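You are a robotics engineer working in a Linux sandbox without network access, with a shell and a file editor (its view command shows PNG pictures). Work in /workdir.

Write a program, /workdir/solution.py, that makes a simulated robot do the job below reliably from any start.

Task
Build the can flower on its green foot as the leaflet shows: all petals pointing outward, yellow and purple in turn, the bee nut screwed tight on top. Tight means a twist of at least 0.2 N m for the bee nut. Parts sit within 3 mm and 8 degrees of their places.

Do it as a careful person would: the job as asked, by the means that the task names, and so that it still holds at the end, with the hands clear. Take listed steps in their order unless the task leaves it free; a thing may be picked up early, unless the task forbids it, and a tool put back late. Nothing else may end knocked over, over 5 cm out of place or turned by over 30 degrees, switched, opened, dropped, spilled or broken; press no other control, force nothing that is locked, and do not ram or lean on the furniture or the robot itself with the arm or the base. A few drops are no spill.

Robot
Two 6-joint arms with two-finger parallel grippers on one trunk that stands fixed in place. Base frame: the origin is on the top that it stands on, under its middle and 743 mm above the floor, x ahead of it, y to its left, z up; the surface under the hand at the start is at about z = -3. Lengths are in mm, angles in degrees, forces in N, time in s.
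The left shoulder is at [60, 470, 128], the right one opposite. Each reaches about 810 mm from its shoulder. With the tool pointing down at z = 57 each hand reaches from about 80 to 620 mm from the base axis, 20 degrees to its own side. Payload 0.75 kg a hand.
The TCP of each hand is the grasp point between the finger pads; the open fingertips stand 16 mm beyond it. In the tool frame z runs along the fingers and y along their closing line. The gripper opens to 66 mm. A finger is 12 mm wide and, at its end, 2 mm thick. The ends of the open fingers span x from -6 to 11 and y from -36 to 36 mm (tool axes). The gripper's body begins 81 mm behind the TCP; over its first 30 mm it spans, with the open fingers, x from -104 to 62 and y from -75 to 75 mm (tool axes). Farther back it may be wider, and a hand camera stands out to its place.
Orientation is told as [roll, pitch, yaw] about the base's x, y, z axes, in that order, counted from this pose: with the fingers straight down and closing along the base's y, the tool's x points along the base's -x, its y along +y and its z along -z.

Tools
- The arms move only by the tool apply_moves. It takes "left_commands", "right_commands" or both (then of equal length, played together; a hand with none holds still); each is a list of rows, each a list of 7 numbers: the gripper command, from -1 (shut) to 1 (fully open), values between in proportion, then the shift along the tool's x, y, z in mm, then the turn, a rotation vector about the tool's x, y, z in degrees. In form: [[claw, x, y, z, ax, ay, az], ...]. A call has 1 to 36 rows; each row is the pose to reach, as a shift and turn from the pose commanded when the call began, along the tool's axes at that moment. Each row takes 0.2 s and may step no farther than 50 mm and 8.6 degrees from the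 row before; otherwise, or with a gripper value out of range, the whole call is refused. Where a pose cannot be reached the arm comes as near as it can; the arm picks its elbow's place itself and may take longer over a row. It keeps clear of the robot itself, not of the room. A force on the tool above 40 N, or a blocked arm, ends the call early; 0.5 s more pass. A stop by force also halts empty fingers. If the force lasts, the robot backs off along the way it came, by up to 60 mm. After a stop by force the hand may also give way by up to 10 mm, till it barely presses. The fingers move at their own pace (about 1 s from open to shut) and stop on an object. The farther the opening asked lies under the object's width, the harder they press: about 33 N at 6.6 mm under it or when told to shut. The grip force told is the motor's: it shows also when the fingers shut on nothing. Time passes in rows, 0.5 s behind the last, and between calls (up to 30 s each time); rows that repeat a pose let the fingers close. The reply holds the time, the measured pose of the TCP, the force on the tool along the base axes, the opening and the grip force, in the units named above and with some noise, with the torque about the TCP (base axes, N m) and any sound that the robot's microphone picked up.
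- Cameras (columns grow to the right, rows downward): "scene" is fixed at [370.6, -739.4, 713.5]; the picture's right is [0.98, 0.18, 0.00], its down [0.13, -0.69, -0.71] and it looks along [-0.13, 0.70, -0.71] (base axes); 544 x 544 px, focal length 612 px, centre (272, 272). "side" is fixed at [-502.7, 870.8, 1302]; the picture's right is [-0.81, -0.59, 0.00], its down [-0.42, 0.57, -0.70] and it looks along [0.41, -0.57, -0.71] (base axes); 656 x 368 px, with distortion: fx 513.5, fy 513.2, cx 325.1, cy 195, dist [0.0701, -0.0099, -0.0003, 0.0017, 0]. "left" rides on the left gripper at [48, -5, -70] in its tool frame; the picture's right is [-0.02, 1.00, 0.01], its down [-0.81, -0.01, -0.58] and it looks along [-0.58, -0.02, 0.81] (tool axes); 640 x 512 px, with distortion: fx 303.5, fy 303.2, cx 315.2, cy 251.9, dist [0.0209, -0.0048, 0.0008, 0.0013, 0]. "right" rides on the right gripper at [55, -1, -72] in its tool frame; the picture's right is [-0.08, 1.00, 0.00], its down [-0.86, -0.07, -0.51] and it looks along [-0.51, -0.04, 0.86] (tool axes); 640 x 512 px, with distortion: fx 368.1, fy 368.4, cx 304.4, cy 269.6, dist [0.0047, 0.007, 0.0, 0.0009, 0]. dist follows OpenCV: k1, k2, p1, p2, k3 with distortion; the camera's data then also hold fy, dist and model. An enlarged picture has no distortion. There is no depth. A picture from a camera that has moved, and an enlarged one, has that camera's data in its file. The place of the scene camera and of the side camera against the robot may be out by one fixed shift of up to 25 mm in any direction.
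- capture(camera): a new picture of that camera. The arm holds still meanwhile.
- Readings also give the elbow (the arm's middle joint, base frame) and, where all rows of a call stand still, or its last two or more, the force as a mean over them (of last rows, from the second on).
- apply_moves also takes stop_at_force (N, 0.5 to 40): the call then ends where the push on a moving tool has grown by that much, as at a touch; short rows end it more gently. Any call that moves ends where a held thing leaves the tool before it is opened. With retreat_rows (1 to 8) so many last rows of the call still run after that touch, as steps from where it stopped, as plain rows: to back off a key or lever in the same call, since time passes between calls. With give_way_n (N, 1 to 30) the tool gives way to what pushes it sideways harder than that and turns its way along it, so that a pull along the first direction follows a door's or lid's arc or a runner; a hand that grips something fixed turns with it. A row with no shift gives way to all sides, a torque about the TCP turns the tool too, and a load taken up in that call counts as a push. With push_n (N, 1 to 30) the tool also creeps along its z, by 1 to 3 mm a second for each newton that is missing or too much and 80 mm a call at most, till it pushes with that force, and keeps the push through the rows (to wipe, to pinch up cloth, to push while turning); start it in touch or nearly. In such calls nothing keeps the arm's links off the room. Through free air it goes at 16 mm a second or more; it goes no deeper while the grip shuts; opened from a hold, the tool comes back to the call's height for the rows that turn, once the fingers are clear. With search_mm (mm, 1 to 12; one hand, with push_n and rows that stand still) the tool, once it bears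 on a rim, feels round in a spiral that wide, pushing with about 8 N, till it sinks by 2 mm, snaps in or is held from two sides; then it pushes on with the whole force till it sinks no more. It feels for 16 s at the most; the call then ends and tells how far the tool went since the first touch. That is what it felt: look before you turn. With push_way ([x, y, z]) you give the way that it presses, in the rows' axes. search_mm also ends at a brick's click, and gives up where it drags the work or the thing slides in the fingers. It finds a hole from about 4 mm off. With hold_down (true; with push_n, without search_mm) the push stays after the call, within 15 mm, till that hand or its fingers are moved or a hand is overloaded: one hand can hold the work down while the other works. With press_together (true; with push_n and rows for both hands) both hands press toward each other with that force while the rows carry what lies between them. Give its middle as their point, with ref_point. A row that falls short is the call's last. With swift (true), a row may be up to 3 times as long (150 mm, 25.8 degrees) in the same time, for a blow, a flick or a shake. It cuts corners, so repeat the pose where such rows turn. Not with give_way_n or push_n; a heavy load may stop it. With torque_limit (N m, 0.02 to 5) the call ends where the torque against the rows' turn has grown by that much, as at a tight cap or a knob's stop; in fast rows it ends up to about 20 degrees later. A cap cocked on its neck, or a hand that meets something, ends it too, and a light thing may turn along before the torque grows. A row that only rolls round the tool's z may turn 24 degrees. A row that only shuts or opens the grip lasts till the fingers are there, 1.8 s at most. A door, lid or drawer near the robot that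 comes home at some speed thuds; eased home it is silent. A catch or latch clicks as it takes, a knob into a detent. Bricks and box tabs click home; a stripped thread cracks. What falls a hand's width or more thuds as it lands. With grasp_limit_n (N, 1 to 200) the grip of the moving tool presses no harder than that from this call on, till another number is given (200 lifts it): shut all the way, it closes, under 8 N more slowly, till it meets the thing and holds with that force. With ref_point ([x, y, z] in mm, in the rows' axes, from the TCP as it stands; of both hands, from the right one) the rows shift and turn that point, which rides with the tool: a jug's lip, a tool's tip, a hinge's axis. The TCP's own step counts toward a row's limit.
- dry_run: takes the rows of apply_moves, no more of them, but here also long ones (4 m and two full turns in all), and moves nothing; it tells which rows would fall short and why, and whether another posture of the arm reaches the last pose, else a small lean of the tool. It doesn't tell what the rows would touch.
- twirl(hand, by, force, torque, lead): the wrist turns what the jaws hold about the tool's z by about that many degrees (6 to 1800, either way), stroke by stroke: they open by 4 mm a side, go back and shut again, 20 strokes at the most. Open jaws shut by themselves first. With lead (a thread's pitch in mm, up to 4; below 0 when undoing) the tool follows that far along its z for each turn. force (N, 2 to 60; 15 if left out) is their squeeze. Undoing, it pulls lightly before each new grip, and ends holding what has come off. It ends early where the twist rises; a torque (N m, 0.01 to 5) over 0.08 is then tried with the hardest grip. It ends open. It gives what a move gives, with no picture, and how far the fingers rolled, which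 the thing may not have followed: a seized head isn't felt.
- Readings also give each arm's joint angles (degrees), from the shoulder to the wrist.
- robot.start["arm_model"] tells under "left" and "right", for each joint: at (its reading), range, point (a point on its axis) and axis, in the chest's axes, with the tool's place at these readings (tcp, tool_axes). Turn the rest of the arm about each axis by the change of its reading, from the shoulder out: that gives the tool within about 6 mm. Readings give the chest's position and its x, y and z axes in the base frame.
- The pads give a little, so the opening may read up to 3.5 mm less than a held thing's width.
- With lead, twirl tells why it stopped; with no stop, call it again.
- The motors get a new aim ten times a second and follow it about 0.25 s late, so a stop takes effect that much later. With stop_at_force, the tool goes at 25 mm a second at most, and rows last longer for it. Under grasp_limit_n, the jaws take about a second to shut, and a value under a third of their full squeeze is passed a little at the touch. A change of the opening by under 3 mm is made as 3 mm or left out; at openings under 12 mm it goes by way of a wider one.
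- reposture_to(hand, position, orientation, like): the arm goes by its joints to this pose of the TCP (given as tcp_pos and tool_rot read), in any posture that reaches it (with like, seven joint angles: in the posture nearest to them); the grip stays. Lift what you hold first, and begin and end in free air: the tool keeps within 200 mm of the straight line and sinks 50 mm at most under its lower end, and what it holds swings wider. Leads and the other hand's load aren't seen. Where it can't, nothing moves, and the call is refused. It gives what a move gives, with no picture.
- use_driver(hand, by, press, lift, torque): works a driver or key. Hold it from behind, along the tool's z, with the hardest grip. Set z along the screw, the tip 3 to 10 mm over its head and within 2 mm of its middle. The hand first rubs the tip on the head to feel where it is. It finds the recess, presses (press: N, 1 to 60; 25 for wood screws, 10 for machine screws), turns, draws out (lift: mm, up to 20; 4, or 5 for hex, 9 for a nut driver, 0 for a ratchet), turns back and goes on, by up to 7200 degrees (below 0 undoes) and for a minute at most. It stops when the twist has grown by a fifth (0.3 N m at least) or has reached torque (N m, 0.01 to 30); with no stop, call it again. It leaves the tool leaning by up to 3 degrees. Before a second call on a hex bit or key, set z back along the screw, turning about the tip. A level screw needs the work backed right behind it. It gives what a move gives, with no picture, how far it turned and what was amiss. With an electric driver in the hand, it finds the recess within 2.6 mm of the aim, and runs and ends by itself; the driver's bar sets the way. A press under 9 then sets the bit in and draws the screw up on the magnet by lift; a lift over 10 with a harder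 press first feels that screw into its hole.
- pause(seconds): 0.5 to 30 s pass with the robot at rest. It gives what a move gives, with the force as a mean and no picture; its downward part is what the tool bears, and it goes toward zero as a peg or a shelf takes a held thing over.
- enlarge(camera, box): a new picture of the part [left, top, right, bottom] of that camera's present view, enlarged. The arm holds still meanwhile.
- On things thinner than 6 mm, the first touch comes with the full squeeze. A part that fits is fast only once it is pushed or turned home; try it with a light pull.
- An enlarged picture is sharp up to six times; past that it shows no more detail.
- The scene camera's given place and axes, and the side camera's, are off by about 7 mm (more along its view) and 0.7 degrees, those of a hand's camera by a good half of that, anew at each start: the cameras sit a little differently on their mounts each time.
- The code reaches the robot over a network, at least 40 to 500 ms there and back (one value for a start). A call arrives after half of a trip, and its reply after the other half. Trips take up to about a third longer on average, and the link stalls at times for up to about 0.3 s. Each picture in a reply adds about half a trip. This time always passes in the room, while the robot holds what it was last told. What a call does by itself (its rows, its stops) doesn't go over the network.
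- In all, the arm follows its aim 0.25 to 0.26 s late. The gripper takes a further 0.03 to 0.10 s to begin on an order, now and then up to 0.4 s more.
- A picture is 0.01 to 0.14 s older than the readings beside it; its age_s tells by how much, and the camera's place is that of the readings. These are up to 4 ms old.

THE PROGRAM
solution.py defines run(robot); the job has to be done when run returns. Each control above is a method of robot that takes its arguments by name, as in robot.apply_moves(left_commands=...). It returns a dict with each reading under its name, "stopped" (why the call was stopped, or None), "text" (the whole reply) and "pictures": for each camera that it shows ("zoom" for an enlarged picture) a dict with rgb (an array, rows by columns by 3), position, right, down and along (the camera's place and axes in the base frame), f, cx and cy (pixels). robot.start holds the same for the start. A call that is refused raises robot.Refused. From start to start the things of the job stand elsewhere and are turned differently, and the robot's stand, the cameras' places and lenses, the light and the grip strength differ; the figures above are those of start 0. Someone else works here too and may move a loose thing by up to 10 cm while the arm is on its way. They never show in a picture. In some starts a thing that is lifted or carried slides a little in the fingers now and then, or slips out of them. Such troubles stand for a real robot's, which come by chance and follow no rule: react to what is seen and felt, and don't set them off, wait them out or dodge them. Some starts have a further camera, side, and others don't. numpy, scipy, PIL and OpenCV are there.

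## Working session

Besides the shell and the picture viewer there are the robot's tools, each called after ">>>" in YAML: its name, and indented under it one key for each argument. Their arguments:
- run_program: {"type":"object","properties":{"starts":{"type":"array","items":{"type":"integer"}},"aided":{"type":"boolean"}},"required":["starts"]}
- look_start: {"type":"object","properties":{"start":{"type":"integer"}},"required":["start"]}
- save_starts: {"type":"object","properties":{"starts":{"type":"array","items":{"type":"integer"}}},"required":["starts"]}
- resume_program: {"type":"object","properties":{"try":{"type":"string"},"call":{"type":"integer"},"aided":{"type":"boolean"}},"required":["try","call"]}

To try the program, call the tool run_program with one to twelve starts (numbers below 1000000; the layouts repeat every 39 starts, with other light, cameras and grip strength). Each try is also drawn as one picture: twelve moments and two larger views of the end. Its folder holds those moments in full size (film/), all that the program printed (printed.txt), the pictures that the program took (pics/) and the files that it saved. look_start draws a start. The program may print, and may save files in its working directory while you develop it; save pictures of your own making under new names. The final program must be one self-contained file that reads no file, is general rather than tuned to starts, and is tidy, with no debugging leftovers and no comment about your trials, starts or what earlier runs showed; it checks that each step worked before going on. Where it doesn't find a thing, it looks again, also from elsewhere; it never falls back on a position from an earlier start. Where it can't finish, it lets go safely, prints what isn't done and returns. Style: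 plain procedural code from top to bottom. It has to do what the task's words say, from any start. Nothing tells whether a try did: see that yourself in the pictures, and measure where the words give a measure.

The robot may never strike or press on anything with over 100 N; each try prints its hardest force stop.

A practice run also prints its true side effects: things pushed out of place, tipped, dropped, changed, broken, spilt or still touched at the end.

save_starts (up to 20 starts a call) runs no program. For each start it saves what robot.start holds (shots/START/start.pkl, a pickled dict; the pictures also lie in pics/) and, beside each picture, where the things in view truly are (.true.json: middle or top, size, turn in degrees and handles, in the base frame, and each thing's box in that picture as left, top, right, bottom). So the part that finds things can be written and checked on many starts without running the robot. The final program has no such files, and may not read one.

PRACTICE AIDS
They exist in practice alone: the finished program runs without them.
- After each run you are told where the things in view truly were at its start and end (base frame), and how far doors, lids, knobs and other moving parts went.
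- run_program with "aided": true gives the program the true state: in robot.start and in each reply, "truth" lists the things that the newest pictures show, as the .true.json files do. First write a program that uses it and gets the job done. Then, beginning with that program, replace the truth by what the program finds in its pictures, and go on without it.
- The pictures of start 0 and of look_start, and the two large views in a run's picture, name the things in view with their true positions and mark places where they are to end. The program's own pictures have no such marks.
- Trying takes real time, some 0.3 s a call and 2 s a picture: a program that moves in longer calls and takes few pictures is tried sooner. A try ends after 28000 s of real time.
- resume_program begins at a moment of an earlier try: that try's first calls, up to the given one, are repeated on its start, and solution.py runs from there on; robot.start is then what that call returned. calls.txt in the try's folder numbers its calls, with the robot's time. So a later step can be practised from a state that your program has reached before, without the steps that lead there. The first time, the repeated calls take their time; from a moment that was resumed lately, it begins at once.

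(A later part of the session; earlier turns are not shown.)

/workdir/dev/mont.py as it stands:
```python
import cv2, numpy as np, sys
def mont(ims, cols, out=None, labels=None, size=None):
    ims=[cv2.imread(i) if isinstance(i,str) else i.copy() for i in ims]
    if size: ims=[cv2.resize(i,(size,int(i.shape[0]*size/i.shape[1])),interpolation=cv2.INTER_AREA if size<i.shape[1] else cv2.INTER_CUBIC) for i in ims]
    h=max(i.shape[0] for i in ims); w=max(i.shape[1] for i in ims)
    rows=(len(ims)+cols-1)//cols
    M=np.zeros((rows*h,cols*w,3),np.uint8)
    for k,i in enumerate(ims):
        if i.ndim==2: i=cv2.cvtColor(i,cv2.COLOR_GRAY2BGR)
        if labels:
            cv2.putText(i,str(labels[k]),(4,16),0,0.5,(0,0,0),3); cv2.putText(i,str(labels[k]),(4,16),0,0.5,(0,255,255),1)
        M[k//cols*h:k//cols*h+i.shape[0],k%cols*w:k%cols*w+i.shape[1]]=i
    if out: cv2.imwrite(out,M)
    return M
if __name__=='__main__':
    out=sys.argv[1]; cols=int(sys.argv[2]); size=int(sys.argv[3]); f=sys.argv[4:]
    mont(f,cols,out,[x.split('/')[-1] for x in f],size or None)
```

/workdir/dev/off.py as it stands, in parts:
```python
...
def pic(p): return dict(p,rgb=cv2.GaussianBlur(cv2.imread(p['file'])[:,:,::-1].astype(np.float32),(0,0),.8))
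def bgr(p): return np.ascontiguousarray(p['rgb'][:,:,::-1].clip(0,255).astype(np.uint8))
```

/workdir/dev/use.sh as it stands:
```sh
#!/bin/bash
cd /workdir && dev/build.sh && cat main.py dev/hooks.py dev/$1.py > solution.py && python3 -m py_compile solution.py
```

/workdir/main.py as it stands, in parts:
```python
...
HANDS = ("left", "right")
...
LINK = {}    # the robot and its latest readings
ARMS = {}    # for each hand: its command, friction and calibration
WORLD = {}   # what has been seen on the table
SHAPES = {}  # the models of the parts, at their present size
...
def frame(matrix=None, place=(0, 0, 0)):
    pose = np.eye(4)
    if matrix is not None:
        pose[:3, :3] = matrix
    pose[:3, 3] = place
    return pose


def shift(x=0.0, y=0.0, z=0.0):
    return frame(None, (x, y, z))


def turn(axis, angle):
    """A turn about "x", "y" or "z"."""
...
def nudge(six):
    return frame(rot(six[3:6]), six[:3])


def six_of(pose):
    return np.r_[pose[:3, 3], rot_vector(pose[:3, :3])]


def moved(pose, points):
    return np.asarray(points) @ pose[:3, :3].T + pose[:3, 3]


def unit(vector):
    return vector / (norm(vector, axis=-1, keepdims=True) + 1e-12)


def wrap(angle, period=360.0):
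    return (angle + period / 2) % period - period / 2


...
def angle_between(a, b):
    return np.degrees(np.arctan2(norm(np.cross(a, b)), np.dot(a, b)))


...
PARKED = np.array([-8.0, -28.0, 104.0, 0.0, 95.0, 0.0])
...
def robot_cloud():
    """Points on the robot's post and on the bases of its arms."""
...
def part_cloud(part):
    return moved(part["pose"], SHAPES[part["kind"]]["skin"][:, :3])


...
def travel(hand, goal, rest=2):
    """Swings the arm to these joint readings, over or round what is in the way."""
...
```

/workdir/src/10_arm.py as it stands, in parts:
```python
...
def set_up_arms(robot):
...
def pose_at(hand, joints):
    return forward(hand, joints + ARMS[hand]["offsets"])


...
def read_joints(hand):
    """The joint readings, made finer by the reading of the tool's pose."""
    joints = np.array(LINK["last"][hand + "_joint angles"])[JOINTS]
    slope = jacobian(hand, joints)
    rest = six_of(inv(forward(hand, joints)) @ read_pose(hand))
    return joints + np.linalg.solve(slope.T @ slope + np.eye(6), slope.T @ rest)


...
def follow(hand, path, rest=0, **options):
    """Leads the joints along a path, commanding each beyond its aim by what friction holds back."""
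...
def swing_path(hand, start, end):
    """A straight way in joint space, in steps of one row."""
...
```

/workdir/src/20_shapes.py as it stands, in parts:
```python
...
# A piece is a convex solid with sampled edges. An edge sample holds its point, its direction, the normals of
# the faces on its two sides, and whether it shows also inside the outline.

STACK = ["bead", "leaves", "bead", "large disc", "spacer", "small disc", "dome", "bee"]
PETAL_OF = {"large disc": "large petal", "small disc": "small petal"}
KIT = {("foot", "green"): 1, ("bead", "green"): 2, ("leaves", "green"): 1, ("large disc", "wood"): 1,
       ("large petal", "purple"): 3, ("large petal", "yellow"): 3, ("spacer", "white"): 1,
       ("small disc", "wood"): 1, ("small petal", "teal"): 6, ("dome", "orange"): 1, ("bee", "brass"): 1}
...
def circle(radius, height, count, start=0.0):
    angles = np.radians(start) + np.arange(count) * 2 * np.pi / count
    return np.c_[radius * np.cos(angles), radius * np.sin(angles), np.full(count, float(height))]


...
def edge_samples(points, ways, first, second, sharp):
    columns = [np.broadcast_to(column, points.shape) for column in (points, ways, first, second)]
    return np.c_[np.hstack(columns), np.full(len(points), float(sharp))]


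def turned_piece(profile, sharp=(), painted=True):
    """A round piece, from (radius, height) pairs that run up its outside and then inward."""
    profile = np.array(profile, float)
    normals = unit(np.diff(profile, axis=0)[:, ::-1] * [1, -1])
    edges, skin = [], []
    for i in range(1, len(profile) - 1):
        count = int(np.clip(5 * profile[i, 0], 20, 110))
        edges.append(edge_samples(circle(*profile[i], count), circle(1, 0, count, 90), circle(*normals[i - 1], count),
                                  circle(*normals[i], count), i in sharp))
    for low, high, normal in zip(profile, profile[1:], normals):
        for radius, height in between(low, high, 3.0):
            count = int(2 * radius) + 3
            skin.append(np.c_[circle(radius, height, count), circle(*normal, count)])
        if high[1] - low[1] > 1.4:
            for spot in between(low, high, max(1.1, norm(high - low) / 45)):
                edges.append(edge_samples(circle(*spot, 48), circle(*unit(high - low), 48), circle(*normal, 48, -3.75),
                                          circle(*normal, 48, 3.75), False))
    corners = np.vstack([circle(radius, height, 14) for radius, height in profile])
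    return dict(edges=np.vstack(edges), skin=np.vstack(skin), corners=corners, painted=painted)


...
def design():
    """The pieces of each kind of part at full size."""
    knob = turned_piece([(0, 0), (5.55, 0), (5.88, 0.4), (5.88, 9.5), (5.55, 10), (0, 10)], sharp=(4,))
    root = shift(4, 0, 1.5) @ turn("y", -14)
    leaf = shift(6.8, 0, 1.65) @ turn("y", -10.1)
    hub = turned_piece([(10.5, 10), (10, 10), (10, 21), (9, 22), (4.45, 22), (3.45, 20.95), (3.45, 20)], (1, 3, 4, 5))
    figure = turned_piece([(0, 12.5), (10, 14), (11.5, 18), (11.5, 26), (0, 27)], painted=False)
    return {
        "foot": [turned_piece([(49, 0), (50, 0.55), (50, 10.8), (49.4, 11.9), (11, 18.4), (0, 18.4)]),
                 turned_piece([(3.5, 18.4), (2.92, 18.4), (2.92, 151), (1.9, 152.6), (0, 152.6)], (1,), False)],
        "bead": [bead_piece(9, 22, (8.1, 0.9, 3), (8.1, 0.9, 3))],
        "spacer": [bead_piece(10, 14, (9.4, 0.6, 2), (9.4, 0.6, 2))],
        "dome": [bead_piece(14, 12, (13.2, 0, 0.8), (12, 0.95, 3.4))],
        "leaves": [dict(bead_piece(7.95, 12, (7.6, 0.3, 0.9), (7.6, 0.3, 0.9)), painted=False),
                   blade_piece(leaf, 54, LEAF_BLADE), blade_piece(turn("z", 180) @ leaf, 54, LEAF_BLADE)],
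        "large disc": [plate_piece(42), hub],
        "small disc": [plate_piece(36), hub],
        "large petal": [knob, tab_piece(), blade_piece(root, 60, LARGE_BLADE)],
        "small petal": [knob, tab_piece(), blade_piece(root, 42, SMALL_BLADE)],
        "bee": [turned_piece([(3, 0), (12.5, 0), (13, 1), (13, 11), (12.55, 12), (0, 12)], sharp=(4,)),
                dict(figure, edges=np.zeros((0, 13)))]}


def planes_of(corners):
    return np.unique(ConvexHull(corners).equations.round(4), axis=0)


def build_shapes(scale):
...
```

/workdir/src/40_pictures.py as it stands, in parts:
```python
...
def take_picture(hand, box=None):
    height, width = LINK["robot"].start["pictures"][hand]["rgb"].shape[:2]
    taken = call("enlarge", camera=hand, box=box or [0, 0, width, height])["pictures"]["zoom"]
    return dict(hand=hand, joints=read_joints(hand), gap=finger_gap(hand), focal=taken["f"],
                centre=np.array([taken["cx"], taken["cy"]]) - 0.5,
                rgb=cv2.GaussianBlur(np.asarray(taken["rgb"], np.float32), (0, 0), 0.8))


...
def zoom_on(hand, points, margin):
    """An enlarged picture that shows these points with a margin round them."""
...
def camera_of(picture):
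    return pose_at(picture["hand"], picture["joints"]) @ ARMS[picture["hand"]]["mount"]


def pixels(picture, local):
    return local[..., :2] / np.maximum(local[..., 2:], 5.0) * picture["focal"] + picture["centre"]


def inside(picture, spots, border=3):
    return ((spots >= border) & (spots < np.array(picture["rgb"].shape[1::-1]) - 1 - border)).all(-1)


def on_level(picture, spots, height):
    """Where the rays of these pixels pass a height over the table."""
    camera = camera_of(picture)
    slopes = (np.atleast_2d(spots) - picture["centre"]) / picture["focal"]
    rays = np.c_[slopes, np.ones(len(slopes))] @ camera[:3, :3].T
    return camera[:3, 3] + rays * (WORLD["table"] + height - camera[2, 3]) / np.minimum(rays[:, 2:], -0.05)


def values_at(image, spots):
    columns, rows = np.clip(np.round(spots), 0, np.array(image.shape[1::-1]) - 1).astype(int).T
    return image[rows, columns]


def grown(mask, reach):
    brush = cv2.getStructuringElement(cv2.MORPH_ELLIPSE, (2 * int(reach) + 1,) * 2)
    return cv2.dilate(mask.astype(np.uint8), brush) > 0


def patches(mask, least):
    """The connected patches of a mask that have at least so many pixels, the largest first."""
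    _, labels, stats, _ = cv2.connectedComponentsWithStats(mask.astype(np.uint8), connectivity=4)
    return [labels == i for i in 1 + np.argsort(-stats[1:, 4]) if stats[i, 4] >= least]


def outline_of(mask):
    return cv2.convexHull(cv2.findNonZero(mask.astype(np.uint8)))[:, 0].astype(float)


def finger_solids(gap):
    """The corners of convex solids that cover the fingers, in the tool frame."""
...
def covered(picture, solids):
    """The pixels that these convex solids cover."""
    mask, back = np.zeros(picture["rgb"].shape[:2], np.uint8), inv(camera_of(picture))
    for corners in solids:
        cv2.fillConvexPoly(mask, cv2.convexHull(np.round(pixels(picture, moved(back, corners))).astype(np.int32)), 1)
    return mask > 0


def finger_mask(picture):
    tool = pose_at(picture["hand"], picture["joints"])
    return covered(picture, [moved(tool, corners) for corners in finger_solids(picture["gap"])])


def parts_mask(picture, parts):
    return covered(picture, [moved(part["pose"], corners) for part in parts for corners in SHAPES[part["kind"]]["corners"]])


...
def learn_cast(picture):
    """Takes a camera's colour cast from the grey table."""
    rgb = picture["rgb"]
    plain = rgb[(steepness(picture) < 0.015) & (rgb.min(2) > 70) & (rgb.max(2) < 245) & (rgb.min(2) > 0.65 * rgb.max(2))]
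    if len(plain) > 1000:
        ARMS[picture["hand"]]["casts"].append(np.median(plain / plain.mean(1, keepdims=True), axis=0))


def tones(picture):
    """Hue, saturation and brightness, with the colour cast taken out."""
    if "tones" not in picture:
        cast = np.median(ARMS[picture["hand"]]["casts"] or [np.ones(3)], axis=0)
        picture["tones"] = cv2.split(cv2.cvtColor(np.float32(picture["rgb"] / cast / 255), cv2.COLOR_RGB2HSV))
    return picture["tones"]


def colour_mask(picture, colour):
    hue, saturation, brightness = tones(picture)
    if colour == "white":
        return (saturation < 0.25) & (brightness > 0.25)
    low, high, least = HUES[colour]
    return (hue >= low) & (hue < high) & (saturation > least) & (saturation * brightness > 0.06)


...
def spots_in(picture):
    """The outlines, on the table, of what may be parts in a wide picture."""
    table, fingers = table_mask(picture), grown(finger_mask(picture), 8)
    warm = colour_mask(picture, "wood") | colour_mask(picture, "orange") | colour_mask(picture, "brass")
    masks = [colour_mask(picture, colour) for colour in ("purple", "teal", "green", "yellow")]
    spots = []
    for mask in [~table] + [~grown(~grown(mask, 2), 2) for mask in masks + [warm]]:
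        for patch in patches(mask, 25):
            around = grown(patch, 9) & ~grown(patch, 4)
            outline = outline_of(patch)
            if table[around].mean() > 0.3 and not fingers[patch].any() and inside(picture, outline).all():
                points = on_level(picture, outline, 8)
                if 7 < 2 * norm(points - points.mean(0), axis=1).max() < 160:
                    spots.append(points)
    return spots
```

View /workdir/view/a.png

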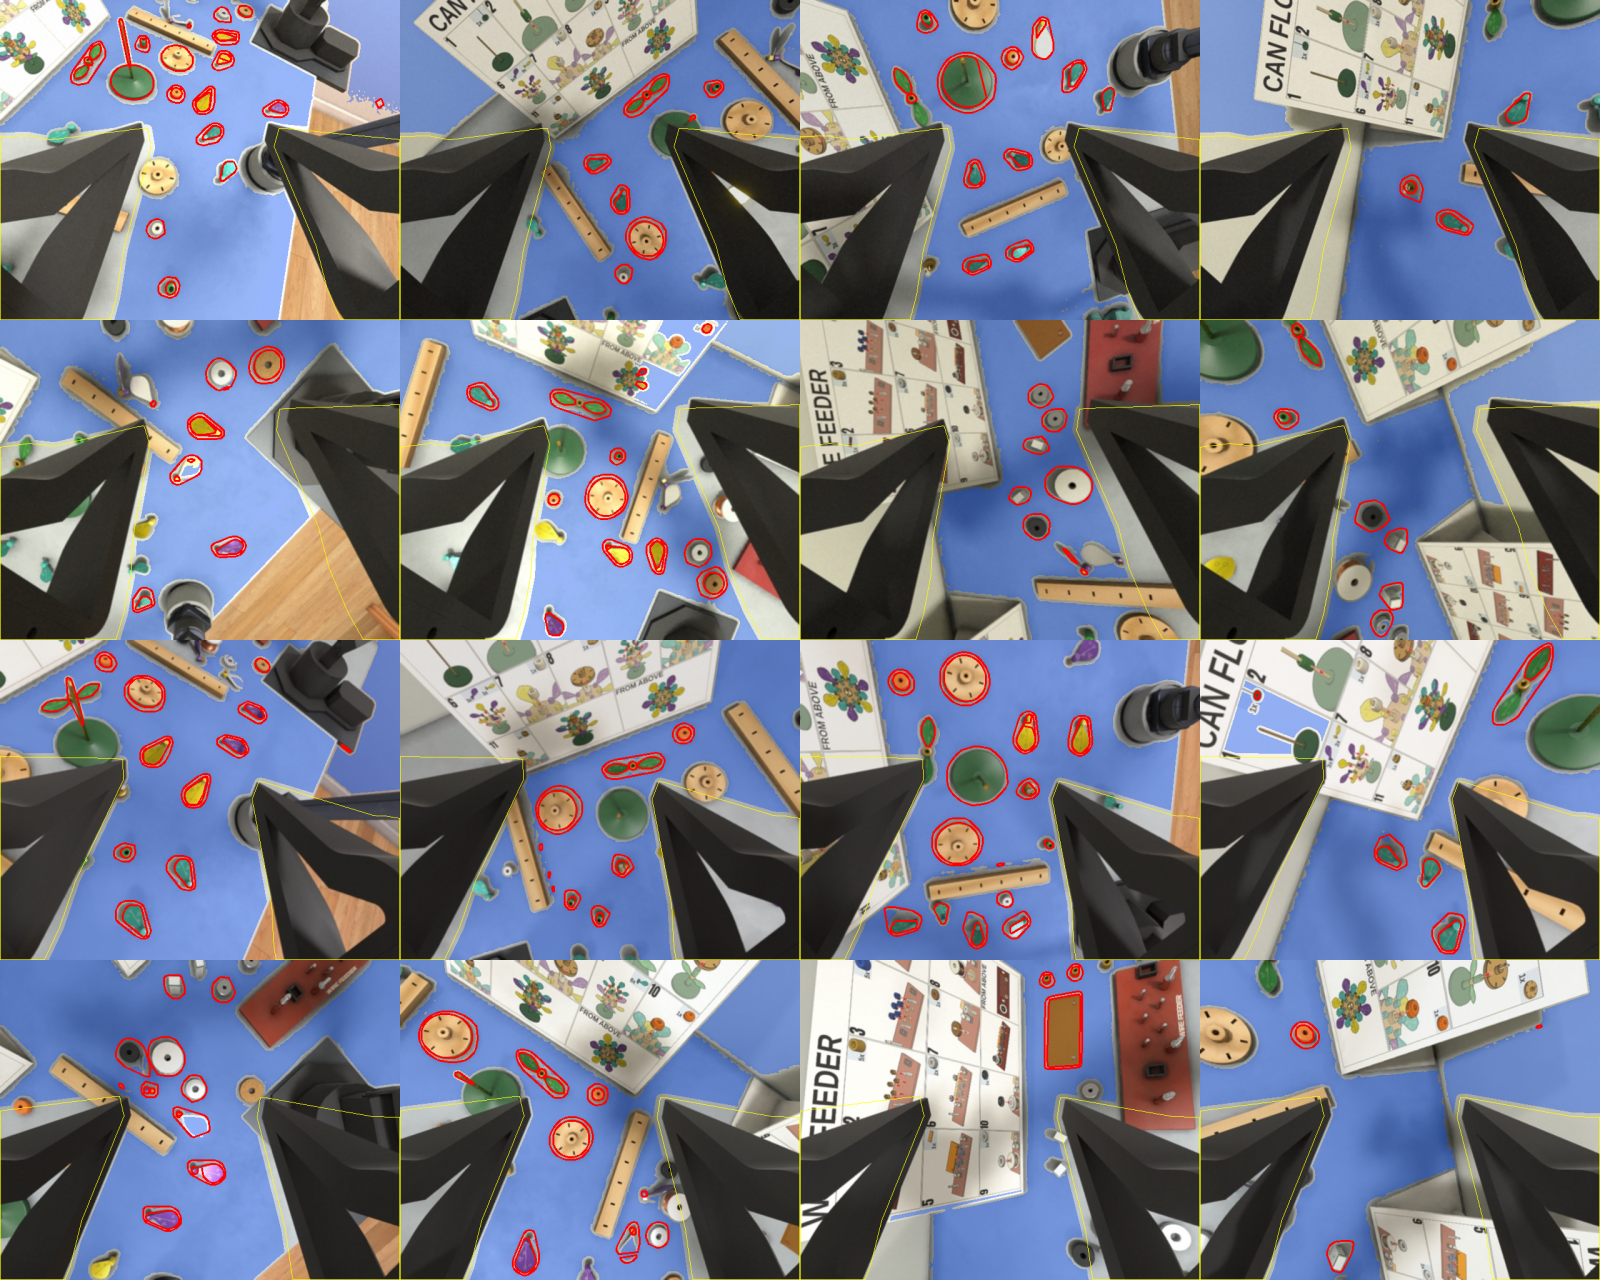

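```bash
cd /workdir && python3 - <<'EOF'
s=open('src/20_shapes.py').read()
s=s.replace("""        edges.append(edge_samples(circle(*profile[i], count), circle(1, 0, count, 90), circle(*normals[i - 1], count),
                                  circle(*normals[i], count), i in sharp))""","""        hollow = np.linalg.det(normals[i - 1:i + 1]) < -0.5
        edges.append(edge_samples(circle(*profile[i], count), circle(1, 0, count, 90), circle(*normals[i - 1], count),
                                  circle(*normals[i], count), -1 if hollow else i in sharp))""")
s=s.replace("# the faces on its two sides, and whether it shows also inside the outline.","# the faces on its two sides, and its sharpness: 1 for a ridge, -1 for a hollow, 0 if it shows only in outline.")
s=s.replace("(1, 3, 4, 5))","(3, 4, 5))").replace("(0, 152.6)], (1,), False)]","(0, 152.6)], painted=False)]")
open('src/20_shapes.py','w').write(s)
s=open('src/40_pictures.py').read()
a=s.index("    spots = []\n")
s=s[:a]+'''    masks = [~grown(~grown(mask, 2), 2) for mask in masks + [warm]]
    pale = grown(~grown(table | fingers | (tones(picture)[1] > 0.3), 6), 6)
    spots = []
    for mask in [~table, pale] + masks:
        for patch in patches(mask, 25):
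            away, outline = cv2.distanceTransform(np.uint8(~patch), cv2.DIST_L2, 3), outline_of(patch)
            bare = max(table[(away > 4) & (away < reach)].sum() / (away < reach)[away > 4].sum() for reach in (10, 28))
            if bare > 0.22 and not fingers[patch].any() and inside(picture, outline).all():
                points = on_level(picture, outline, 8)
                if 3.5 < spread(points) < 80:
                    spots.append(points)
    return sorted(spots, key=spread, reverse=True)


def spread(points):
    return norm(points - points.mean(0), axis=1).max()


'''
open('src/40_pictures.py','w').write(s)
EOF
cat > src/50_fitting.py <<'EOF'
# ---------------------------------------------------------------- finding a part's pose in a picture

GOOD_FIT = 0.55


def facing_edges(shape, eye):
    """Which edge samples show from this place in the part's frame, unless something is in front."""
    edges = shape["edges"]
    first, second = (np.einsum("ij,ij->i", eye - edges[:, :3], edges[:, i:i + 3]) > 0 for i in (6, 9))
    return np.flatnonzero(np.where(edges[:, 12] < 0, first & second, (first != second) | (first & (edges[:, 12] > 0))))


def behind(points, eye, planes, margin=0.0):
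    """Which points a convex solid hides from the eye."""
    slope = (eye - points) @ planes[:, :3].T
    crossing = (margin - points @ planes[:, :3].T - planes[:, 3]) / np.where(slope == 0, 1e-9, slope)
    return np.where(slope < 0, crossing, 0).max(1, initial=0) < np.where(slope >= 0, crossing, 1).min(1, initial=1)


def hand_screens(hand, gap, part=None):
    """What the hand and its load put in the camera's way, as (pose, planes) in the tool frame."""
    screens, load = [(np.eye(4), planes_of(corners)) for corners in finger_solids(gap)], ARMS[hand]["load"]
    if load and load is not part:
        screens += [(inv(load["grasp"]), planes) for planes in SHAPES[load["kind"]]["planes"]]
    return screens


def part_screens(place, part=None):
    return [(near["pose"], planes) for near in WORLD["parts"] for planes in SHAPES[near["kind"]]["planes"]
            if near is not part and near["state"] in ("loose", "built") and norm(middle_of(near) - place) < 110]


def screens_in(picture, place, part=None):
    tool = pose_at(picture["hand"], picture["joints"])
    return [(tool @ pose, planes) for pose, planes in hand_screens(picture["hand"], picture["gap"], part)] + \
        part_screens(place, part)


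def unscreened(points, eye, screens):
    free = np.ones(len(points), bool)
    for pose, planes in screens:
        back = inv(pose)
        free[free] = ~behind(moved(back, points[free]), moved(back, eye), planes, 0.3)
    return free


def middle_of(part):
    return moved(part["pose"], SHAPES[part["kind"]]["middle"])


def seen_edges(picture, kind, pose, screens):
    """The edge samples that the picture shows, and their share of those that face the camera."""
    shape, camera = SHAPES[kind], camera_of(picture)
    eye = moved(inv(pose), camera[:3, 3])
    chosen = facing_edges(shape, eye)
    for piece, planes in enumerate(shape["planes"]):
        chosen = chosen[(shape["edges piece"][chosen] == piece) | ~behind(shape["edges"][chosen, :3], eye, planes, -0.05)]
    points = moved(pose, shape["edges"][chosen, :3])
    shown = inside(picture, pixels(picture, moved(inv(camera), points))) & unscreened(points, camera[:3, 3], screens)
    return shape["edges"][chosen[shown]], shown.sum() / max(len(shown), 1)


def drawn_edges(picture, local, edges):
    """The pixels of edge samples, and the edges' normals in the picture."""
    spots = pixels(picture, moved(local, edges[:, :3]))
    ways = unit(pixels(picture, moved(local, edges[:, :3] + 0.1 * edges[:, 3:6])) - spots)
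    return spots, ways[:, ::-1] * [-1, 1]


def contrasts(picture, spots, normals, reach):
    """The strength of an edge of the right direction at each offset along the normals."""
    step = max(0.5, reach / 20)
    offsets = np.arange(-int(reach / step) - 2, int(reach / step) + 3) * step
    grid = spots[:, None] + normals[:, None] * offsets[:, None]
    left, middle, right = (cv2.remap(picture["rgb"], np.float32(grid + side * normals[:, None, ::-1] * [-1.5, 1.5]),
                                     None, cv2.INTER_LINEAR, borderMode=cv2.BORDER_REPLICATE) for side in (-1, 0, 1))
    mean = (left + middle + right) / 3
    across = norm(mean[:, 2:] - mean[:, :-2], axis=2) / min(2 * step, 3)
    return offsets[1:-1], np.maximum(across - norm(left - right, axis=2)[:, 1:-1] / 3, 0)


def nearest_edges(picture, spots, normals, reach):
    """How far along each normal the picture's edge lies, and whether there is one."""
    offsets, strength = contrasts(picture, spots, normals, reach)
    before, at, after = strength[:, :-2], strength[:, 1:-1], strength[:, 2:]
    peaks = at * (at >= before) * (at > after) * (at > 1.5)
    best = np.arange(len(spots)), (np.sqrt(peaks) * np.exp(-1.2 * (offsets[1:-1] / reach) ** 2)).argmax(1)
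    fine = 0.5 * (before - after)[best] / np.minimum((before - 2 * at + after)[best], -1e-6)
    return offsets[1:-1][best[1]] + np.clip(fine, -1, 1) * (offsets[1] - offsets[0]), peaks[best] > 0


def edge_slopes(picture, local, edges, normals):
    """How many pixels each edge moves for a shift or a turn in the part's own frame."""
    points = moved(local, edges[:, :3])
    pull = np.c_[normals, -(normals * points[:, :2]).sum(1) / points[:, 2]] * picture["focal"] / points[:, 2:]
    pull = pull @ local[:3, :3]
    return np.c_[pull, np.radians(np.cross(edges[:, :3], pull))]


def slide_onto_edges(picture, local, edges, reach, depth):
    """Shifts a pose in the camera's frame to where most of its edges meet edges of the picture."""
    spots, normals = drawn_edges(picture, local, edges)
    ray = moved(local, edges[:, :3]).mean(0)
    per_mm = picture["focal"] / ray[2]
    steps = np.linspace(-reach, reach, 2 * int(min(reach * per_mm / 1.5, 12)) + 3)
    shifts = np.array(list(itertools.product(steps, steps, np.linspace(-depth, depth, 5))))
    shifts = shifts * [1, 1, 0] + shifts[:, 2:] * unit(ray)
    travels = shifts @ local[:3, :3] @ edge_slopes(picture, local, edges, normals)[:, :3].T
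    offsets, strength = contrasts(picture, spots, normals, np.abs(travels).max())
    strength = cv2.GaussianBlur(strength / (strength + 8), (3, 1), 0.6)
    cells = np.round((travels - offsets[0]) / (offsets[1] - offsets[0])).astype(int)
    return shift(*shifts[strength[np.arange(len(edges)), cells].sum(1).argmax()]) @ local


def fit_pose(picture, kind, pose, screens=(), reach=2.0, slack=(8.0, 8.0)):
    """Fits a part's edges to the picture. Slack tells how many mm and degrees the given pose may be off."""
    camera = camera_of(picture)
    prior = local = inv(camera) @ pose
    stiffness = np.diag(np.repeat(slack, 3) ** -2.0)
    per_mm = picture["focal"] / max(moved(local, SHAPES[kind]["middle"])[2], 40)
    widest = max(3.0, per_mm * min(reach, SHAPES[kind]["radius"] / 20))
    for turn_number, window in enumerate([*np.geomspace(widest, 2.5, 7), 2.5, 2.5]):
        if turn_number % 4 == 0:
            edges, shown = seen_edges(picture, kind, camera @ local, screens)
            if len(edges) < 20:
                return dict(kind=kind, pose=pose, score=0.0, shown=0.0)
        if turn_number == 0:
            local = slide_onto_edges(picture, local, edges[::1 + len(edges) // 160], reach, slack[0] / 2)
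        spots, normals = drawn_edges(picture, local, edges)
        gaps, found = nearest_edges(picture, spots, normals, window)
        slopes, step = edge_slopes(picture, local, edges, normals), np.zeros(6)
        for width in window / np.array([1, 2, 3.5]):
            weights = found / (1 + ((gaps - slopes @ step) / width) ** 2) ** 2 * 1200 / len(edges) / window ** 2
            knowledge = slopes.T @ (slopes * weights[:, None])
            step = np.linalg.solve(knowledge + stiffness, slopes.T @ (weights * gaps) + stiffness @ six_of(inv(local) @ prior))
        local = local @ nudge(step)
    score = np.mean(found & (np.abs(gaps - slopes @ step) < max(0.8, 0.1 * per_mm)))
    return dict(kind=kind, pose=camera @ local, local=local, score=score, shown=shown, hand=picture["hand"],
                joints=picture["joints"], scale=WORLD["scale"], doubt=inv(knowledge + stiffness))


def paint_share(picture, sighting, colour):
    """The share of a part's painted surface that shows this colour, glare left out."""
    shape, local = SHAPES[sighting["kind"]], sighting["local"]
    skin, eye = shape["skin"][shape["painted"]], inv(local)[:3, 3]
    skin = skin[np.einsum("ij,ij->i", unit(eye - skin[:, :3]), skin[:, 3:]) > 0.3]
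    spots = pixels(picture, moved(local, skin[:, :3]))
    spots = spots[inside(picture, spots) & ~values_at(finger_mask(picture), spots)]
    right = values_at(colour_mask(picture, colour), spots)
    glare = ~right & (values_at(picture["rgb"], spots).max(1, initial=0) > 205) & (values_at(tones(picture)[1], spots) < 0.3)
    return right.sum() / (3 + np.sum(~glare))


def turned_rests(kind, rests):
    """The given poses, each turned about the vertical in fine steps."""
    period, step = SHAPES[kind]["period"], min(20.0, 300 / SHAPES[kind]["radius"])
    return [turn("z", angle) @ rest for rest in rests
            for angle in np.arange(0, max(period, 1) if abs(rest[2, 2]) > 0.9999 else 360, step)]


def likely_poses(picture, kind, patch, place, rests, count):
    """The best of the given ways to lie near a place, by coarse edges and by a patch of the part's colour."""
    shape, camera = SHAPES[kind], camera_of(picture)
    back = inv(camera)
    cell = max(0.5, shape["radius"] / 42)
    shrink = min(1.0, moved(back, place)[2] / picture["focal"] / cell)
    small = dict(focal=picture["focal"] * shrink, centre=(picture["centre"] + 0.5) * shrink - 0.5)
    corner = pixels(small, moved(back, place)) - 64
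    small["centre"] = small["centre"] - corner
    rgb, paint = (cv2.warpAffine(cv2.resize(image, None, fx=shrink, fy=shrink, interpolation=cv2.INTER_AREA),
                                 np.c_[np.eye(2), -corner], (128, 128), borderMode=cv2.BORDER_REPLICATE)
                  for image in (picture["rgb"], np.float32(patch)))
    slope = (cv2.Sobel(rgb, -1, 1, 0) + 1j * cv2.Sobel(rgb, -1, 0, 1)) / 8
    grain = (slope ** 2).sum(2) / ((np.abs(slope) ** 2).sum(2) + 60)
    waves = np.fft.fftfreq(128) ** 2
    grain, paint = np.fft.fft2(grain) * np.exp(-16 * (waves + waves[:, None])), np.fft.fft2(paint)
    skin, ranked = shape["skin"][shape["painted"]], []
    for rest in rests:
        local = back @ shift(*(place - moved(rest, shape["middle"]))[:2], WORLD["table"]) @ rest
        eye = inv(local)[:3, 3]
        spots, normals = drawn_edges(small, local, shape["edges"][facing_edges(shape, eye)])
        facing = np.maximum(np.einsum("ij,ij->i", unit(eye - skin[:, :3]), skin[:, 3:]), 0)
        match = 0
        for seen, where, weights in ((grain, spots, (normals @ [1, 1j]) ** 2 / len(spots)),
                                     (paint, pixels(small, moved(local, skin[:, :3])), 0.3 * facing / facing.sum())):
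            pattern = np.zeros((128, 128), np.complex64)
            np.add.at(pattern, tuple(np.round(where[:, ::-1]).astype(int).T % 128), weights)
            match = match + seen * np.fft.fft2(pattern).conj()
        match = np.fft.ifft2(match).real
        way = wrap(np.array(np.unravel_index(match.argmax(), match.shape))[::-1], 128)
        middle = moved(camera @ local, shape["middle"])
        target = on_level(picture, pixels(picture, moved(back, middle)) + way / shrink, middle[2] - WORLD["table"])[0]
        ranked.append((match.max(), shift(*target - middle) @ camera @ local))
    chosen = []
    for _, pose in sorted(ranked, key=lambda entry: -entry[0]):
        if len(chosen) < count and all(np.trace(pose[:3, :3].T @ taken[:3, :3]) < 2.94 for taken in chosen):
            chosen.append(pose)
    return chosen


def best_fit(picture, kind, colour, poses, part=None, **options):
    """The best fit from these poses, if it is good and the part has its colour."""
    screens, best = screens_in(picture, poses[0][:3, 3], part), None
    for pose in poses:
        sighting = fit_pose(picture, kind, pose, screens, **options)
        if 0.33 < sighting["score"]:
            again = fit_pose(picture, kind, sighting["pose"], screens, **dict(options, reach=1.2))
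            sighting = again if again["score"] > sighting["score"] - 0.03 else sighting
        if sighting["score"] > (best["score"] if best else GOOD_FIT) and paint_share(picture, sighting, colour) > 0.35:
            best = dict(sighting, colour=colour)
            if best["score"] > 0.85:
                break
    return best


def ways_to_lie(kind, thorough):
    """The poses in which a part is looked for: the common ones, or the rare ones and any slant."""
    rests = SHAPES[kind]["rests"]
    if not thorough:
        racked = [shift(z=12)] if kind == "large petal" else []
        return turned_rests(kind, [*rests.values(), *racked] if "petal" in kind else [rests["upright"]])
    slants = [turn("y", pitch) @ turn("x", roll) for pitch in (-40, -12, 15) for roll in range(15, 360, 30)]
    if "petal" not in kind:
        slants = [*list(rests.values())[1:], turn("x", 20)]
    return turned_rests(kind, [shift(z=-moved(pose, SHAPES[kind]["hull"])[:, 2].min()) @ pose for pose in slants])


EOF
cat > src/60_survey.py <<'EOF'
# ---------------------------------------------------------------- looking over the table, and calibrating

SURVEY = np.array([[75, -40, 130, -5, 35, -160], [65, 10, 65, -30, 80, -150], [60, -15, 95, -25, 110, -85],
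                   [45, 30, 35, 25, 105, 130], [30, -10, 105, 10, 40, 120], [-25, -40, 120, 35, 115, 45],
                   [20, -5, 90, -40, 95, -65], [15, -40, 120, -30, 65, -155]], float)
PATCH_AREAS = {"foot": (2500, 11000), "bead": (130, 650), "leaves": (200, 2300), "large disc": (2200, 7500),
               "small disc": (1600, 5500), "large petal": (35, 2600), "small petal": (35, 1800),
               "dome": (250, 1000), "bee": (50, 1000)}


def same_part(a, b, reach):
    if (a["kind"], a["colour"]) != (b["kind"], b["colour"]) or norm(middle_of(a) - middle_of(b)) > reach:
        return False
    return norm(six_of(inv(a["pose"]) @ twisted_like(b["kind"], b["pose"], a["pose"]))[3:]) < 22


def twisted_like(kind, pose, model):
    """Of the poses that look the same as this one, the one that is turned most like the model."""
    relative, period = pose[:3, :3].T @ model[:3, :3], SHAPES[kind]["period"]
    twist = np.degrees(np.arctan2(relative[1, 0] - relative[0, 1], relative[0, 0] + relative[1, 1]))
    return pose @ turn("z", twist - wrap(twist, period) if period else twist)


def leeway(hand):
    """How far off, in mm, this hand's camera may still place a thing."""
    views = {sighting["joints"].round().tobytes() for sighting in WORLD["sightings"] if sighting["hand"] == hand}
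    return (50, 40, 22, 12)[min(len(views), 3)]


def refind(picture, part):
    """Looks for a known part at or near its place."""
    kind, colour, rest = part["kind"], part["colour"], shift(z=-WORLD["table"]) @ part["pose"]
    twists = (0,) if not SHAPES[kind]["period"] else (0, -5, 5)
    poses = likely_poses(picture, kind, colour_mask(picture, colour), middle_of(part),
                         [turn("z", twist) @ rest for twist in twists], 1)
    sighting = best_fit(picture, kind, colour, poses + [part["pose"]], part)
    return sighting if sighting and same_part(part, sighting, max(15, leeway(picture["hand"]))) else None


def recognise(picture, kind, colour, patch, thorough):
    place = on_level(picture, outline_of(patch), 10).mean(0)
    poses = likely_poses(picture, kind, patch, place, ways_to_lie(kind, thorough), 8 if thorough else 4)
    doubt = leeway(picture["hand"])
    sighting = best_fit(picture, kind, colour, poses, slack=(doubt * 0.7, 10.0))
    if sighting and sighting["shown"] > 0.55:
        lowest = moved(sighting["pose"], SHAPES[kind]["hull"])[:, 2].min() - WORLD["table"]
        if abs(lowest - 3) < doubt:
            return sighting
    return None


def parts_in(picture, outline, thorough=False):
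    """Sightings of the parts within an outline on the table."""
    region, place = covered(picture, [outline]), outline.mean(0)
    per_mm = picture["focal"] / moved(inv(camera_of(picture)), place)[2]
    known = [part for part in WORLD["parts"] if part["state"] in ("loose", "built")]
    found = [refind(picture, part) for part in known
             if part["state"] == "loose" and norm((middle_of(part) - place)[:2]) < spread(outline) + 10]
    found = [sighting for sighting in found if sighting]
    for kind, colour in wanted() if WORLD["surveyed"] else KIT:
        free = ~grown(parts_mask(picture, found + known * WORLD["surveyed"]), 5)
        if kind == "spacer":
            places = patches(region & free, 250 * per_mm ** 2)[:1] if not found else []
        else:
            least, most = np.array(PATCH_AREAS[kind]) * per_mm ** 2
            places = [patch for patch in patches(~grown(~grown(colour_mask(picture, colour), 3), 3) & free, least)
                      if patch.sum() < most and region[patch].mean() > 0.4][:2]
        for patch in places:
            sighting = recognise(picture, kind, colour, patch, False)
            sighting = sighting or thorough and recognise(picture, kind, colour, patch, True)
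            if sighting and all(norm(middle_of(sighting) - middle_of(earlier)) > 8 for earlier in found):
                found.append(sighting)
    return found


def wanted():
    """The kinds and colours of which parts are still missing."""
    have = [(part["kind"], part["colour"]) for part in WORLD["parts"] if part["state"] != "lost"]
    return [sort for sort, count in KIT.items() if have.count(sort) < count]


def sighted_pose(sighting, scale=None):
    local = sighting["local"]
    return camera_of(sighting) @ frame(local[:3, :3], local[:3, 3] * (scale or WORLD["scale"]) / sighting["scale"])


def group_sightings():
    """Makes a part of each group of sightings that agree."""
    WORLD["parts"] = []
    for sighting in sorted(WORLD["sightings"], key=lambda sighting: -sighting["score"]):
        sighting["pose"] = sighted_pose(sighting)
        near = [part for part in WORLD["parts"] if same_part(
            part, sighting, 8 + max(leeway(sighting["hand"]), leeway(part["sightings"][0]["hand"])))]
        if near:
            min(near, key=lambda part: norm(middle_of(part) - middle_of(sighting)))["sightings"].append(sighting)
        else:
            WORLD["parts"].append(new_part(sighting))


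def new_part(sighting):
    return dict(kind=sighting["kind"], colour=sighting["colour"], pose=sighting["pose"], state="loose",
                sightings=[sighting], failed=[])


def resting_errors(kind, pose, table):
    """How far a part that stands upright is from standing level on the table, in units of what is usual."""
    rest = SHAPES[kind]["rests"]["upright"]
    if angle_between(pose[2, :3], rest[2, :3]) > 12:
        return np.zeros(3)
    usual = [1.0, 1.5, 0.5] if "petal" in kind else [0.1, 0.1, 0.2]
    return np.r_[np.degrees(pose[2, :2] - rest[2, :2]), pose[2, 3] - rest[2, 3] - table] / usual


def sighting_weights(sighting):
    local, radius = sighting["local"], SHAPES[sighting["kind"]]["radius"]
    ray = local[:3, 3] @ local[:3, :3] * (0.001 + 0.06 / radius)
    floor = np.diag([0.2, 0.2, 0.2, 0.2, 0.2, 0.15 if SHAPES[sighting["kind"]]["period"] else 1000]) ** 2
    floor[:3, :3] += np.outer(ray, ray)
    return np.linalg.cholesky(inv(sighting["doubt"] + floor)).T


def apply_calibration(values):
    for hand, (offsets, slip) in zip(HANDS, values[:24].reshape(2, 2, 6)):
        ARMS[hand].update(offsets=offsets, mount=ARMS[hand]["told_mount"] @ nudge(slip))
    WORLD["table"] = values[24]


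def calibration_errors(values, changes):
    """For each part, how far its sightings are from its pose, and its pose from resting on the table."""
    apply_calibration(values)
    errors = []
    for part, change in zip(WORLD["parts"], changes):
        pose = part["pose"] @ nudge(change)
        rows = [np.r_[resting_errors(part["kind"], pose, values[24]), 0, 0, 0]]
        for sighting in part["sightings"]:
            seen = sighted_pose(sighting, values[25] / 100)
            rows.append(sighting["weights"] @ six_of(inv(seen) @ twisted_like(part["kind"], pose, seen)))
        errors += rows
    return np.array(errors)


def calibrate(rounds=2):
    """Solves for the joints' offsets, the cameras' mounts, the table's height, the parts' size and their poses."""
    usual = np.r_[np.zeros(24), -4, 96.5]
    spreads = np.r_[np.tile([2, 1, 1, 4, 2, 4, 2.5, 2.5, 3.5, 0.4, 0.4, 0.4], 2), 6, 3]
    values = WORLD.get("calibration", usual)
    group_sightings()
    parts = WORLD["parts"]
    owners = np.repeat(range(len(parts)), [1 + len(part["sightings"]) for part in parts])
    still = np.zeros((len(parts), 6))
    for tolerance in np.geomspace(40, 3, rounds) if parts else ():
        errors = calibration_errors(values, still)
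        slopes = np.zeros((len(errors), 6, 26 + still.size))
        for i, step in enumerate(np.eye(26) / 100):
            slopes[:, :, i] = (calibration_errors(values + step, still) - errors) * 100
        for i, step in enumerate(np.eye(6) / 100):
            slopes[range(len(errors)), :, 26 + 6 * owners + i] = (calibration_errors(values, still + step) - errors) * 100
        stiffness = np.r_[spreads, np.full(still.size, 100)] ** -2.0
        step = np.zeros(len(stiffness))
        for width in np.geomspace(5 * tolerance, 3, 4):
            weights = 1 / np.hypot(1, norm(errors + slopes @ step, axis=1) / width)
            rows, rest = (slopes * weights[:, None, None]).reshape(-1, len(step)), (errors * weights[:, None]).ravel()
            step = np.linalg.solve(rows.T @ rows + np.diag(stiffness),
                                   stiffness * np.r_[usual - values, still.ravel()] - rows.T @ rest)
        values = values + step[:26]
        for part, change in zip(parts, step[26:].reshape(-1, 6)):
            part["pose"] = part["pose"] @ nudge(change)
    WORLD["calibration"] = values
    apply_calibration(values)
    build_shapes(values[25] / 100)


def known_at(outline):
    """The known part that fills this outline, if there is one."""
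    for part in WORLD["parts"]:
        if part["state"] in ("loose", "built"):
            if cKDTree(part_cloud(part)[:, :2]).query(outline[:, :2])[0].max() < 22:
                return part
    return None


def look_round(hand, thorough=False):
    """Takes a wide picture and a close one of each thing in it that is new or helps to calibrate."""
    wide = take_picture(hand)
    learn_cast(wide)
    outlines = []
    for outline in spots_in(wide):
        if all(norm(outline.mean(0) - earlier.mean(0)) > 0.75 * spread(earlier) for earlier in outlines):
            outlines.append(outline)
    eye = camera_of(wide)[:3, 3]
    outlines = [(outline, known_at(outline)) for outline in outlines if norm(outline.mean(0) - eye) < 560]
    new = [outline for outline, part in outlines if not part
           and (thorough or sum(norm(outline.mean(0) - place) < 15 for place in WORLD["blanks"]) < 2)]
    known = sorted(((outline, part) for outline, part in outlines if part and not WORLD["surveyed"]),
                   key=lambda pair: 12 * len(pair[1]["sightings"]) - min(SHAPES[pair[1]["kind"]]["radius"], 45))
    sightings = []
    for outline in new + [outline for outline, _ in known[:5]]:
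        found = parts_in(zoom_on(hand, outline, 14 if spread(outline) > 14 else 45), outline, thorough)
        sightings += [sighting for sighting in found if not any(same_part(sighting, seen, 8) for seen in sightings)]
        if not found:
            WORLD["blanks"].append(outline.mean(0))
    return wide, sightings


def survey():
    """Looks over the table with both hands, finds the parts and calibrates the arms on them."""
    views = []
    for hand, joints in itertools.product(HANDS, SURVEY):
        travel(hand, joints)
        wide, sightings = look_round(hand)
        views.append(wide)
        WORLD["sightings"] += [dict(sighting, weights=sighting_weights(sighting)) for sighting in sightings]
        if sightings:
            calibrate()
    calibrate(rounds=3)
    WORLD["surveyed"] = True
    return views


def begin(robot):
    set_up_arms(robot)
    WORLD.update(table=-4.0, parts=[], sightings=[], blanks=[], fixed=robot_cloud(), surveyed=False)
    build_shapes(0.965)
    for hand in HANDS:
        start = read_joints(hand)
        drawn_in = np.r_[start[0], PARKED[1:]]
        follow(hand, swing_path(hand, start, drawn_in) + swing_path(hand, drawn_in, PARKED), swift=True)


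EOF
cat > dev/hooks.py <<'EOF'

# ======== development hooks
import pickle, time, os, sys
np.set_printoptions(precision=2, suppress=True, linewidth=200)
LOG = []; COUNT = dict(calls=0, pics=0); T0 = time.time(); DBG = open('dbg.txt', 'w', buffering=1)
def dbg(*a): print('[%d %.0fs p%d]' % (COUNT['calls'], LINK['last']['t'], COUNT['pics'] - 1), *a, file=DBG)
_call = call
def _strip(r):
    d = {a: b for a, b in r.items() if a != 'pictures'}
    if r.get('pictures'): d['pictures'] = {c: {a: b for a, b in p.items() if a != 'rgb'} for c, p in r['pictures'].items()}
    return d
def call(name, **k):
    if not LOG: LOG.append(('start', None, _strip(LINK['robot'].start), {}))
    COUNT['calls'] += 1; r = _call(name, **k); d = _strip(r)
    if r.get('pictures'):
        COUNT['pics'] += 1; d['npic'] = COUNT['pics']; d['q'] = {h: read_joints(h) for h in HANDS}
    if 'truth' in r: LINK['truth'] = r['truth']
    if r.get('stopped'): dbg('STOPPED', name, r['stopped'])
    for line in r.get('text', '').split('\n'):
        if 'sound' in line or 'heard' in line: dbg('SOUND', line)
    LOG.append((name, k, d, {h: ARMS[h]['command'] for h in HANDS}))
    return r
def note(*a): NOTES.append((COUNT['pics'] - 1, pickle.dumps(a)))
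NOTES = []
def save_log(): pickle.dump(LOG, open('log.pkl', 'wb')); pickle.dump(NOTES, open('notes.pkl', 'wb'))
def snap(light=False):
    W = dict(WORLD)
    if light: W.update(fixed=None, parts=[dict(p, sightings=[{'hand': s['hand']} for s in p['sightings']]) for p in W['parts']], sightings=[{k: s[k] for k in ('hand', 'joints')} for s in W['sightings']], clutter=None)
    return W, ARMS
def checkpoint(): pickle.dump(snap(), open('state_%d.pkl' % COUNT['calls'], 'wb'))
_parts_in = parts_in
def parts_in(picture, outline, thorough=False):
    t = time.process_time(); r = _parts_in(picture, outline, thorough); note('parts_in', outline, thorough, r, snap(True))
    if WORLD['surveyed']: dbg('parts_in', outline.mean(0).round(), round(spread(outline)), [(s['kind'], s['colour'], round(s['score'], 2)) for s in r], round(time.process_time() - t, 1))
    return r
EOF
cat > dev/e5.py <<'EOF'
def run(robot):
    try:
        begin(robot); survey(); checkpoint()
        print(WORLD['calibration'],wanted(),len(WORLD['parts']),COUNT,round(time.time()-T0),round(time.process_time()))
    finally: save_log()
EOF
dev/use.sh e5; cd dev; export OMP_NUM_THREADS=1; cat >> off.py <<'EOF'
def overlay(p,S,im=None):
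    im=bgr(p) if im is None else im
    for i,s in enumerate(S):
        if 'local' not in s: continue
        E,_=seen_edges(p,s['kind'],camera_of(p)@s['local'],screens_in(p,np.full(3,9999.))); uv,n=drawn_edges(p,s['local'],E); d,f=nearest_edges(p,uv,n,2.5)
        for u,o in zip(uv,f&(abs(d)<1)): cv2.circle(im,tuple(np.round(u*16).astype(int)),26,(0,255,0) if o else (0,0,255),-1,cv2.LINE_AA,4)
        cv2.putText(im,'%s %.2f'%(s['kind'],s['score']),(5,500-36*i),0,1.2,(255,0,0),2)
    return im
EOF
cat > c3.py <<'EOF'
from off import *
L,P=load('011_start1'); WORLD.update(sightings=[],blanks=[],surveyed=False); P=[p for p in P if p['tag']]; ims=[]
for p in P[::2]:
    p=pic(p); o=on_level(p,circle(200,0,12)[:,:2]+[320,256],8); t=time.time(); S=parts_in(p,o); print(p['tag'],[(s['kind'],round(s['score'],2)) for s in S],round(time.time()-t,1),end=' | '); ims.append(overlay(p,S))
    WORLD['sightings']+=[dict(s,weights=sighting_weights(s)) for s in S]; t=time.time(); calibrate(); print(len(WORLD['parts']),round(time.time()-t,1))
print(WORLD['calibration']); mont(ims,7,'../view/a.png',size=228)
EOF
python3 c3.py
```

```text
disc [('large disc', np.float64(0.95))] 0.1 | 1 0.1
disc [('large disc', np.float64(0.92))] 0.1 | 1 0.1
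disc [('large disc', np.float64(0.9))] 0.1 | 1 0.1
disc [('large disc', np.float64(0.92))] 0.1 | 1 0.1
purple [('large petal', np.float64(0.6))] 0.2 | 2 0.1
purple [('large petal', np.float64(0.9))] 0.0 | 2 0.1
purple [('large petal', np.float64(0.76))] 0.1 | 2 0.1
purple [('large petal', np.float64(0.84))] 0.1 | 2 0.1
purple [('large petal', np.float64(0.8))] 0.1 | 2 0.1
bead [('bead', np.float64(0.88))] 0.0 | 3 0.1
bead [('bead', np.float64(0.84))] 0.1 | 3 0.1
disc [('large disc', np.float64(0.88))] 0.1 | 3 0.1
disc [('large disc', np.float64(0.87))] 0.1 | 3 0.1
disc [('large disc', np.float64(0.94))] 0.1 | 3 0.1
sdisc [('small disc', np.float64(0.96))] 0.2 | 4 0.2
sdisc [('small disc', np.float64(0.94))] 0.1 | 4 0.2
sdisc [('small disc', np.float64(0.89))] 0.1 | 4 0.2
sdisc [('small disc', np.float64(0.94))] 0.1 | 4 0.2
foot [('foot', np.float64(0.94)), ('bead', np.float64(0.78))] 0.1 | 6 0.2
foot [('foot', np.float64(0.95)), ('bead', np.float64(0.76))] 0.1 | 6 0.2
foot [('foot', np.float64(0.88)), ('bead', np.float64(0.79))] 0.1 | 6 0.2
leaves [('leaves', np.float64(0.85))] 0.1 | 7 0.2
leaves [('leaves', np.float64(0.82))] 0.1 | 7 0.2
leaves [('leaves', np.float64(0.76))] 0.1 | 7 0.2
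leaves [('foot', np.float64(0.97)), ('leaves', np.float64(0.83))] 0.1 | 7 0.3
[-1.9  -0.16  0.4   3.06 -0.67  3.16  3.37 -1.32 -2.98 -0.13 -0.19 -0.26 -1.78 -0.18 -0.07  4.06 -0.5  -7.47  0.48 -1.47  0.17 -0.02 -0.04 -0.13 -2.06 95.9 ]
```

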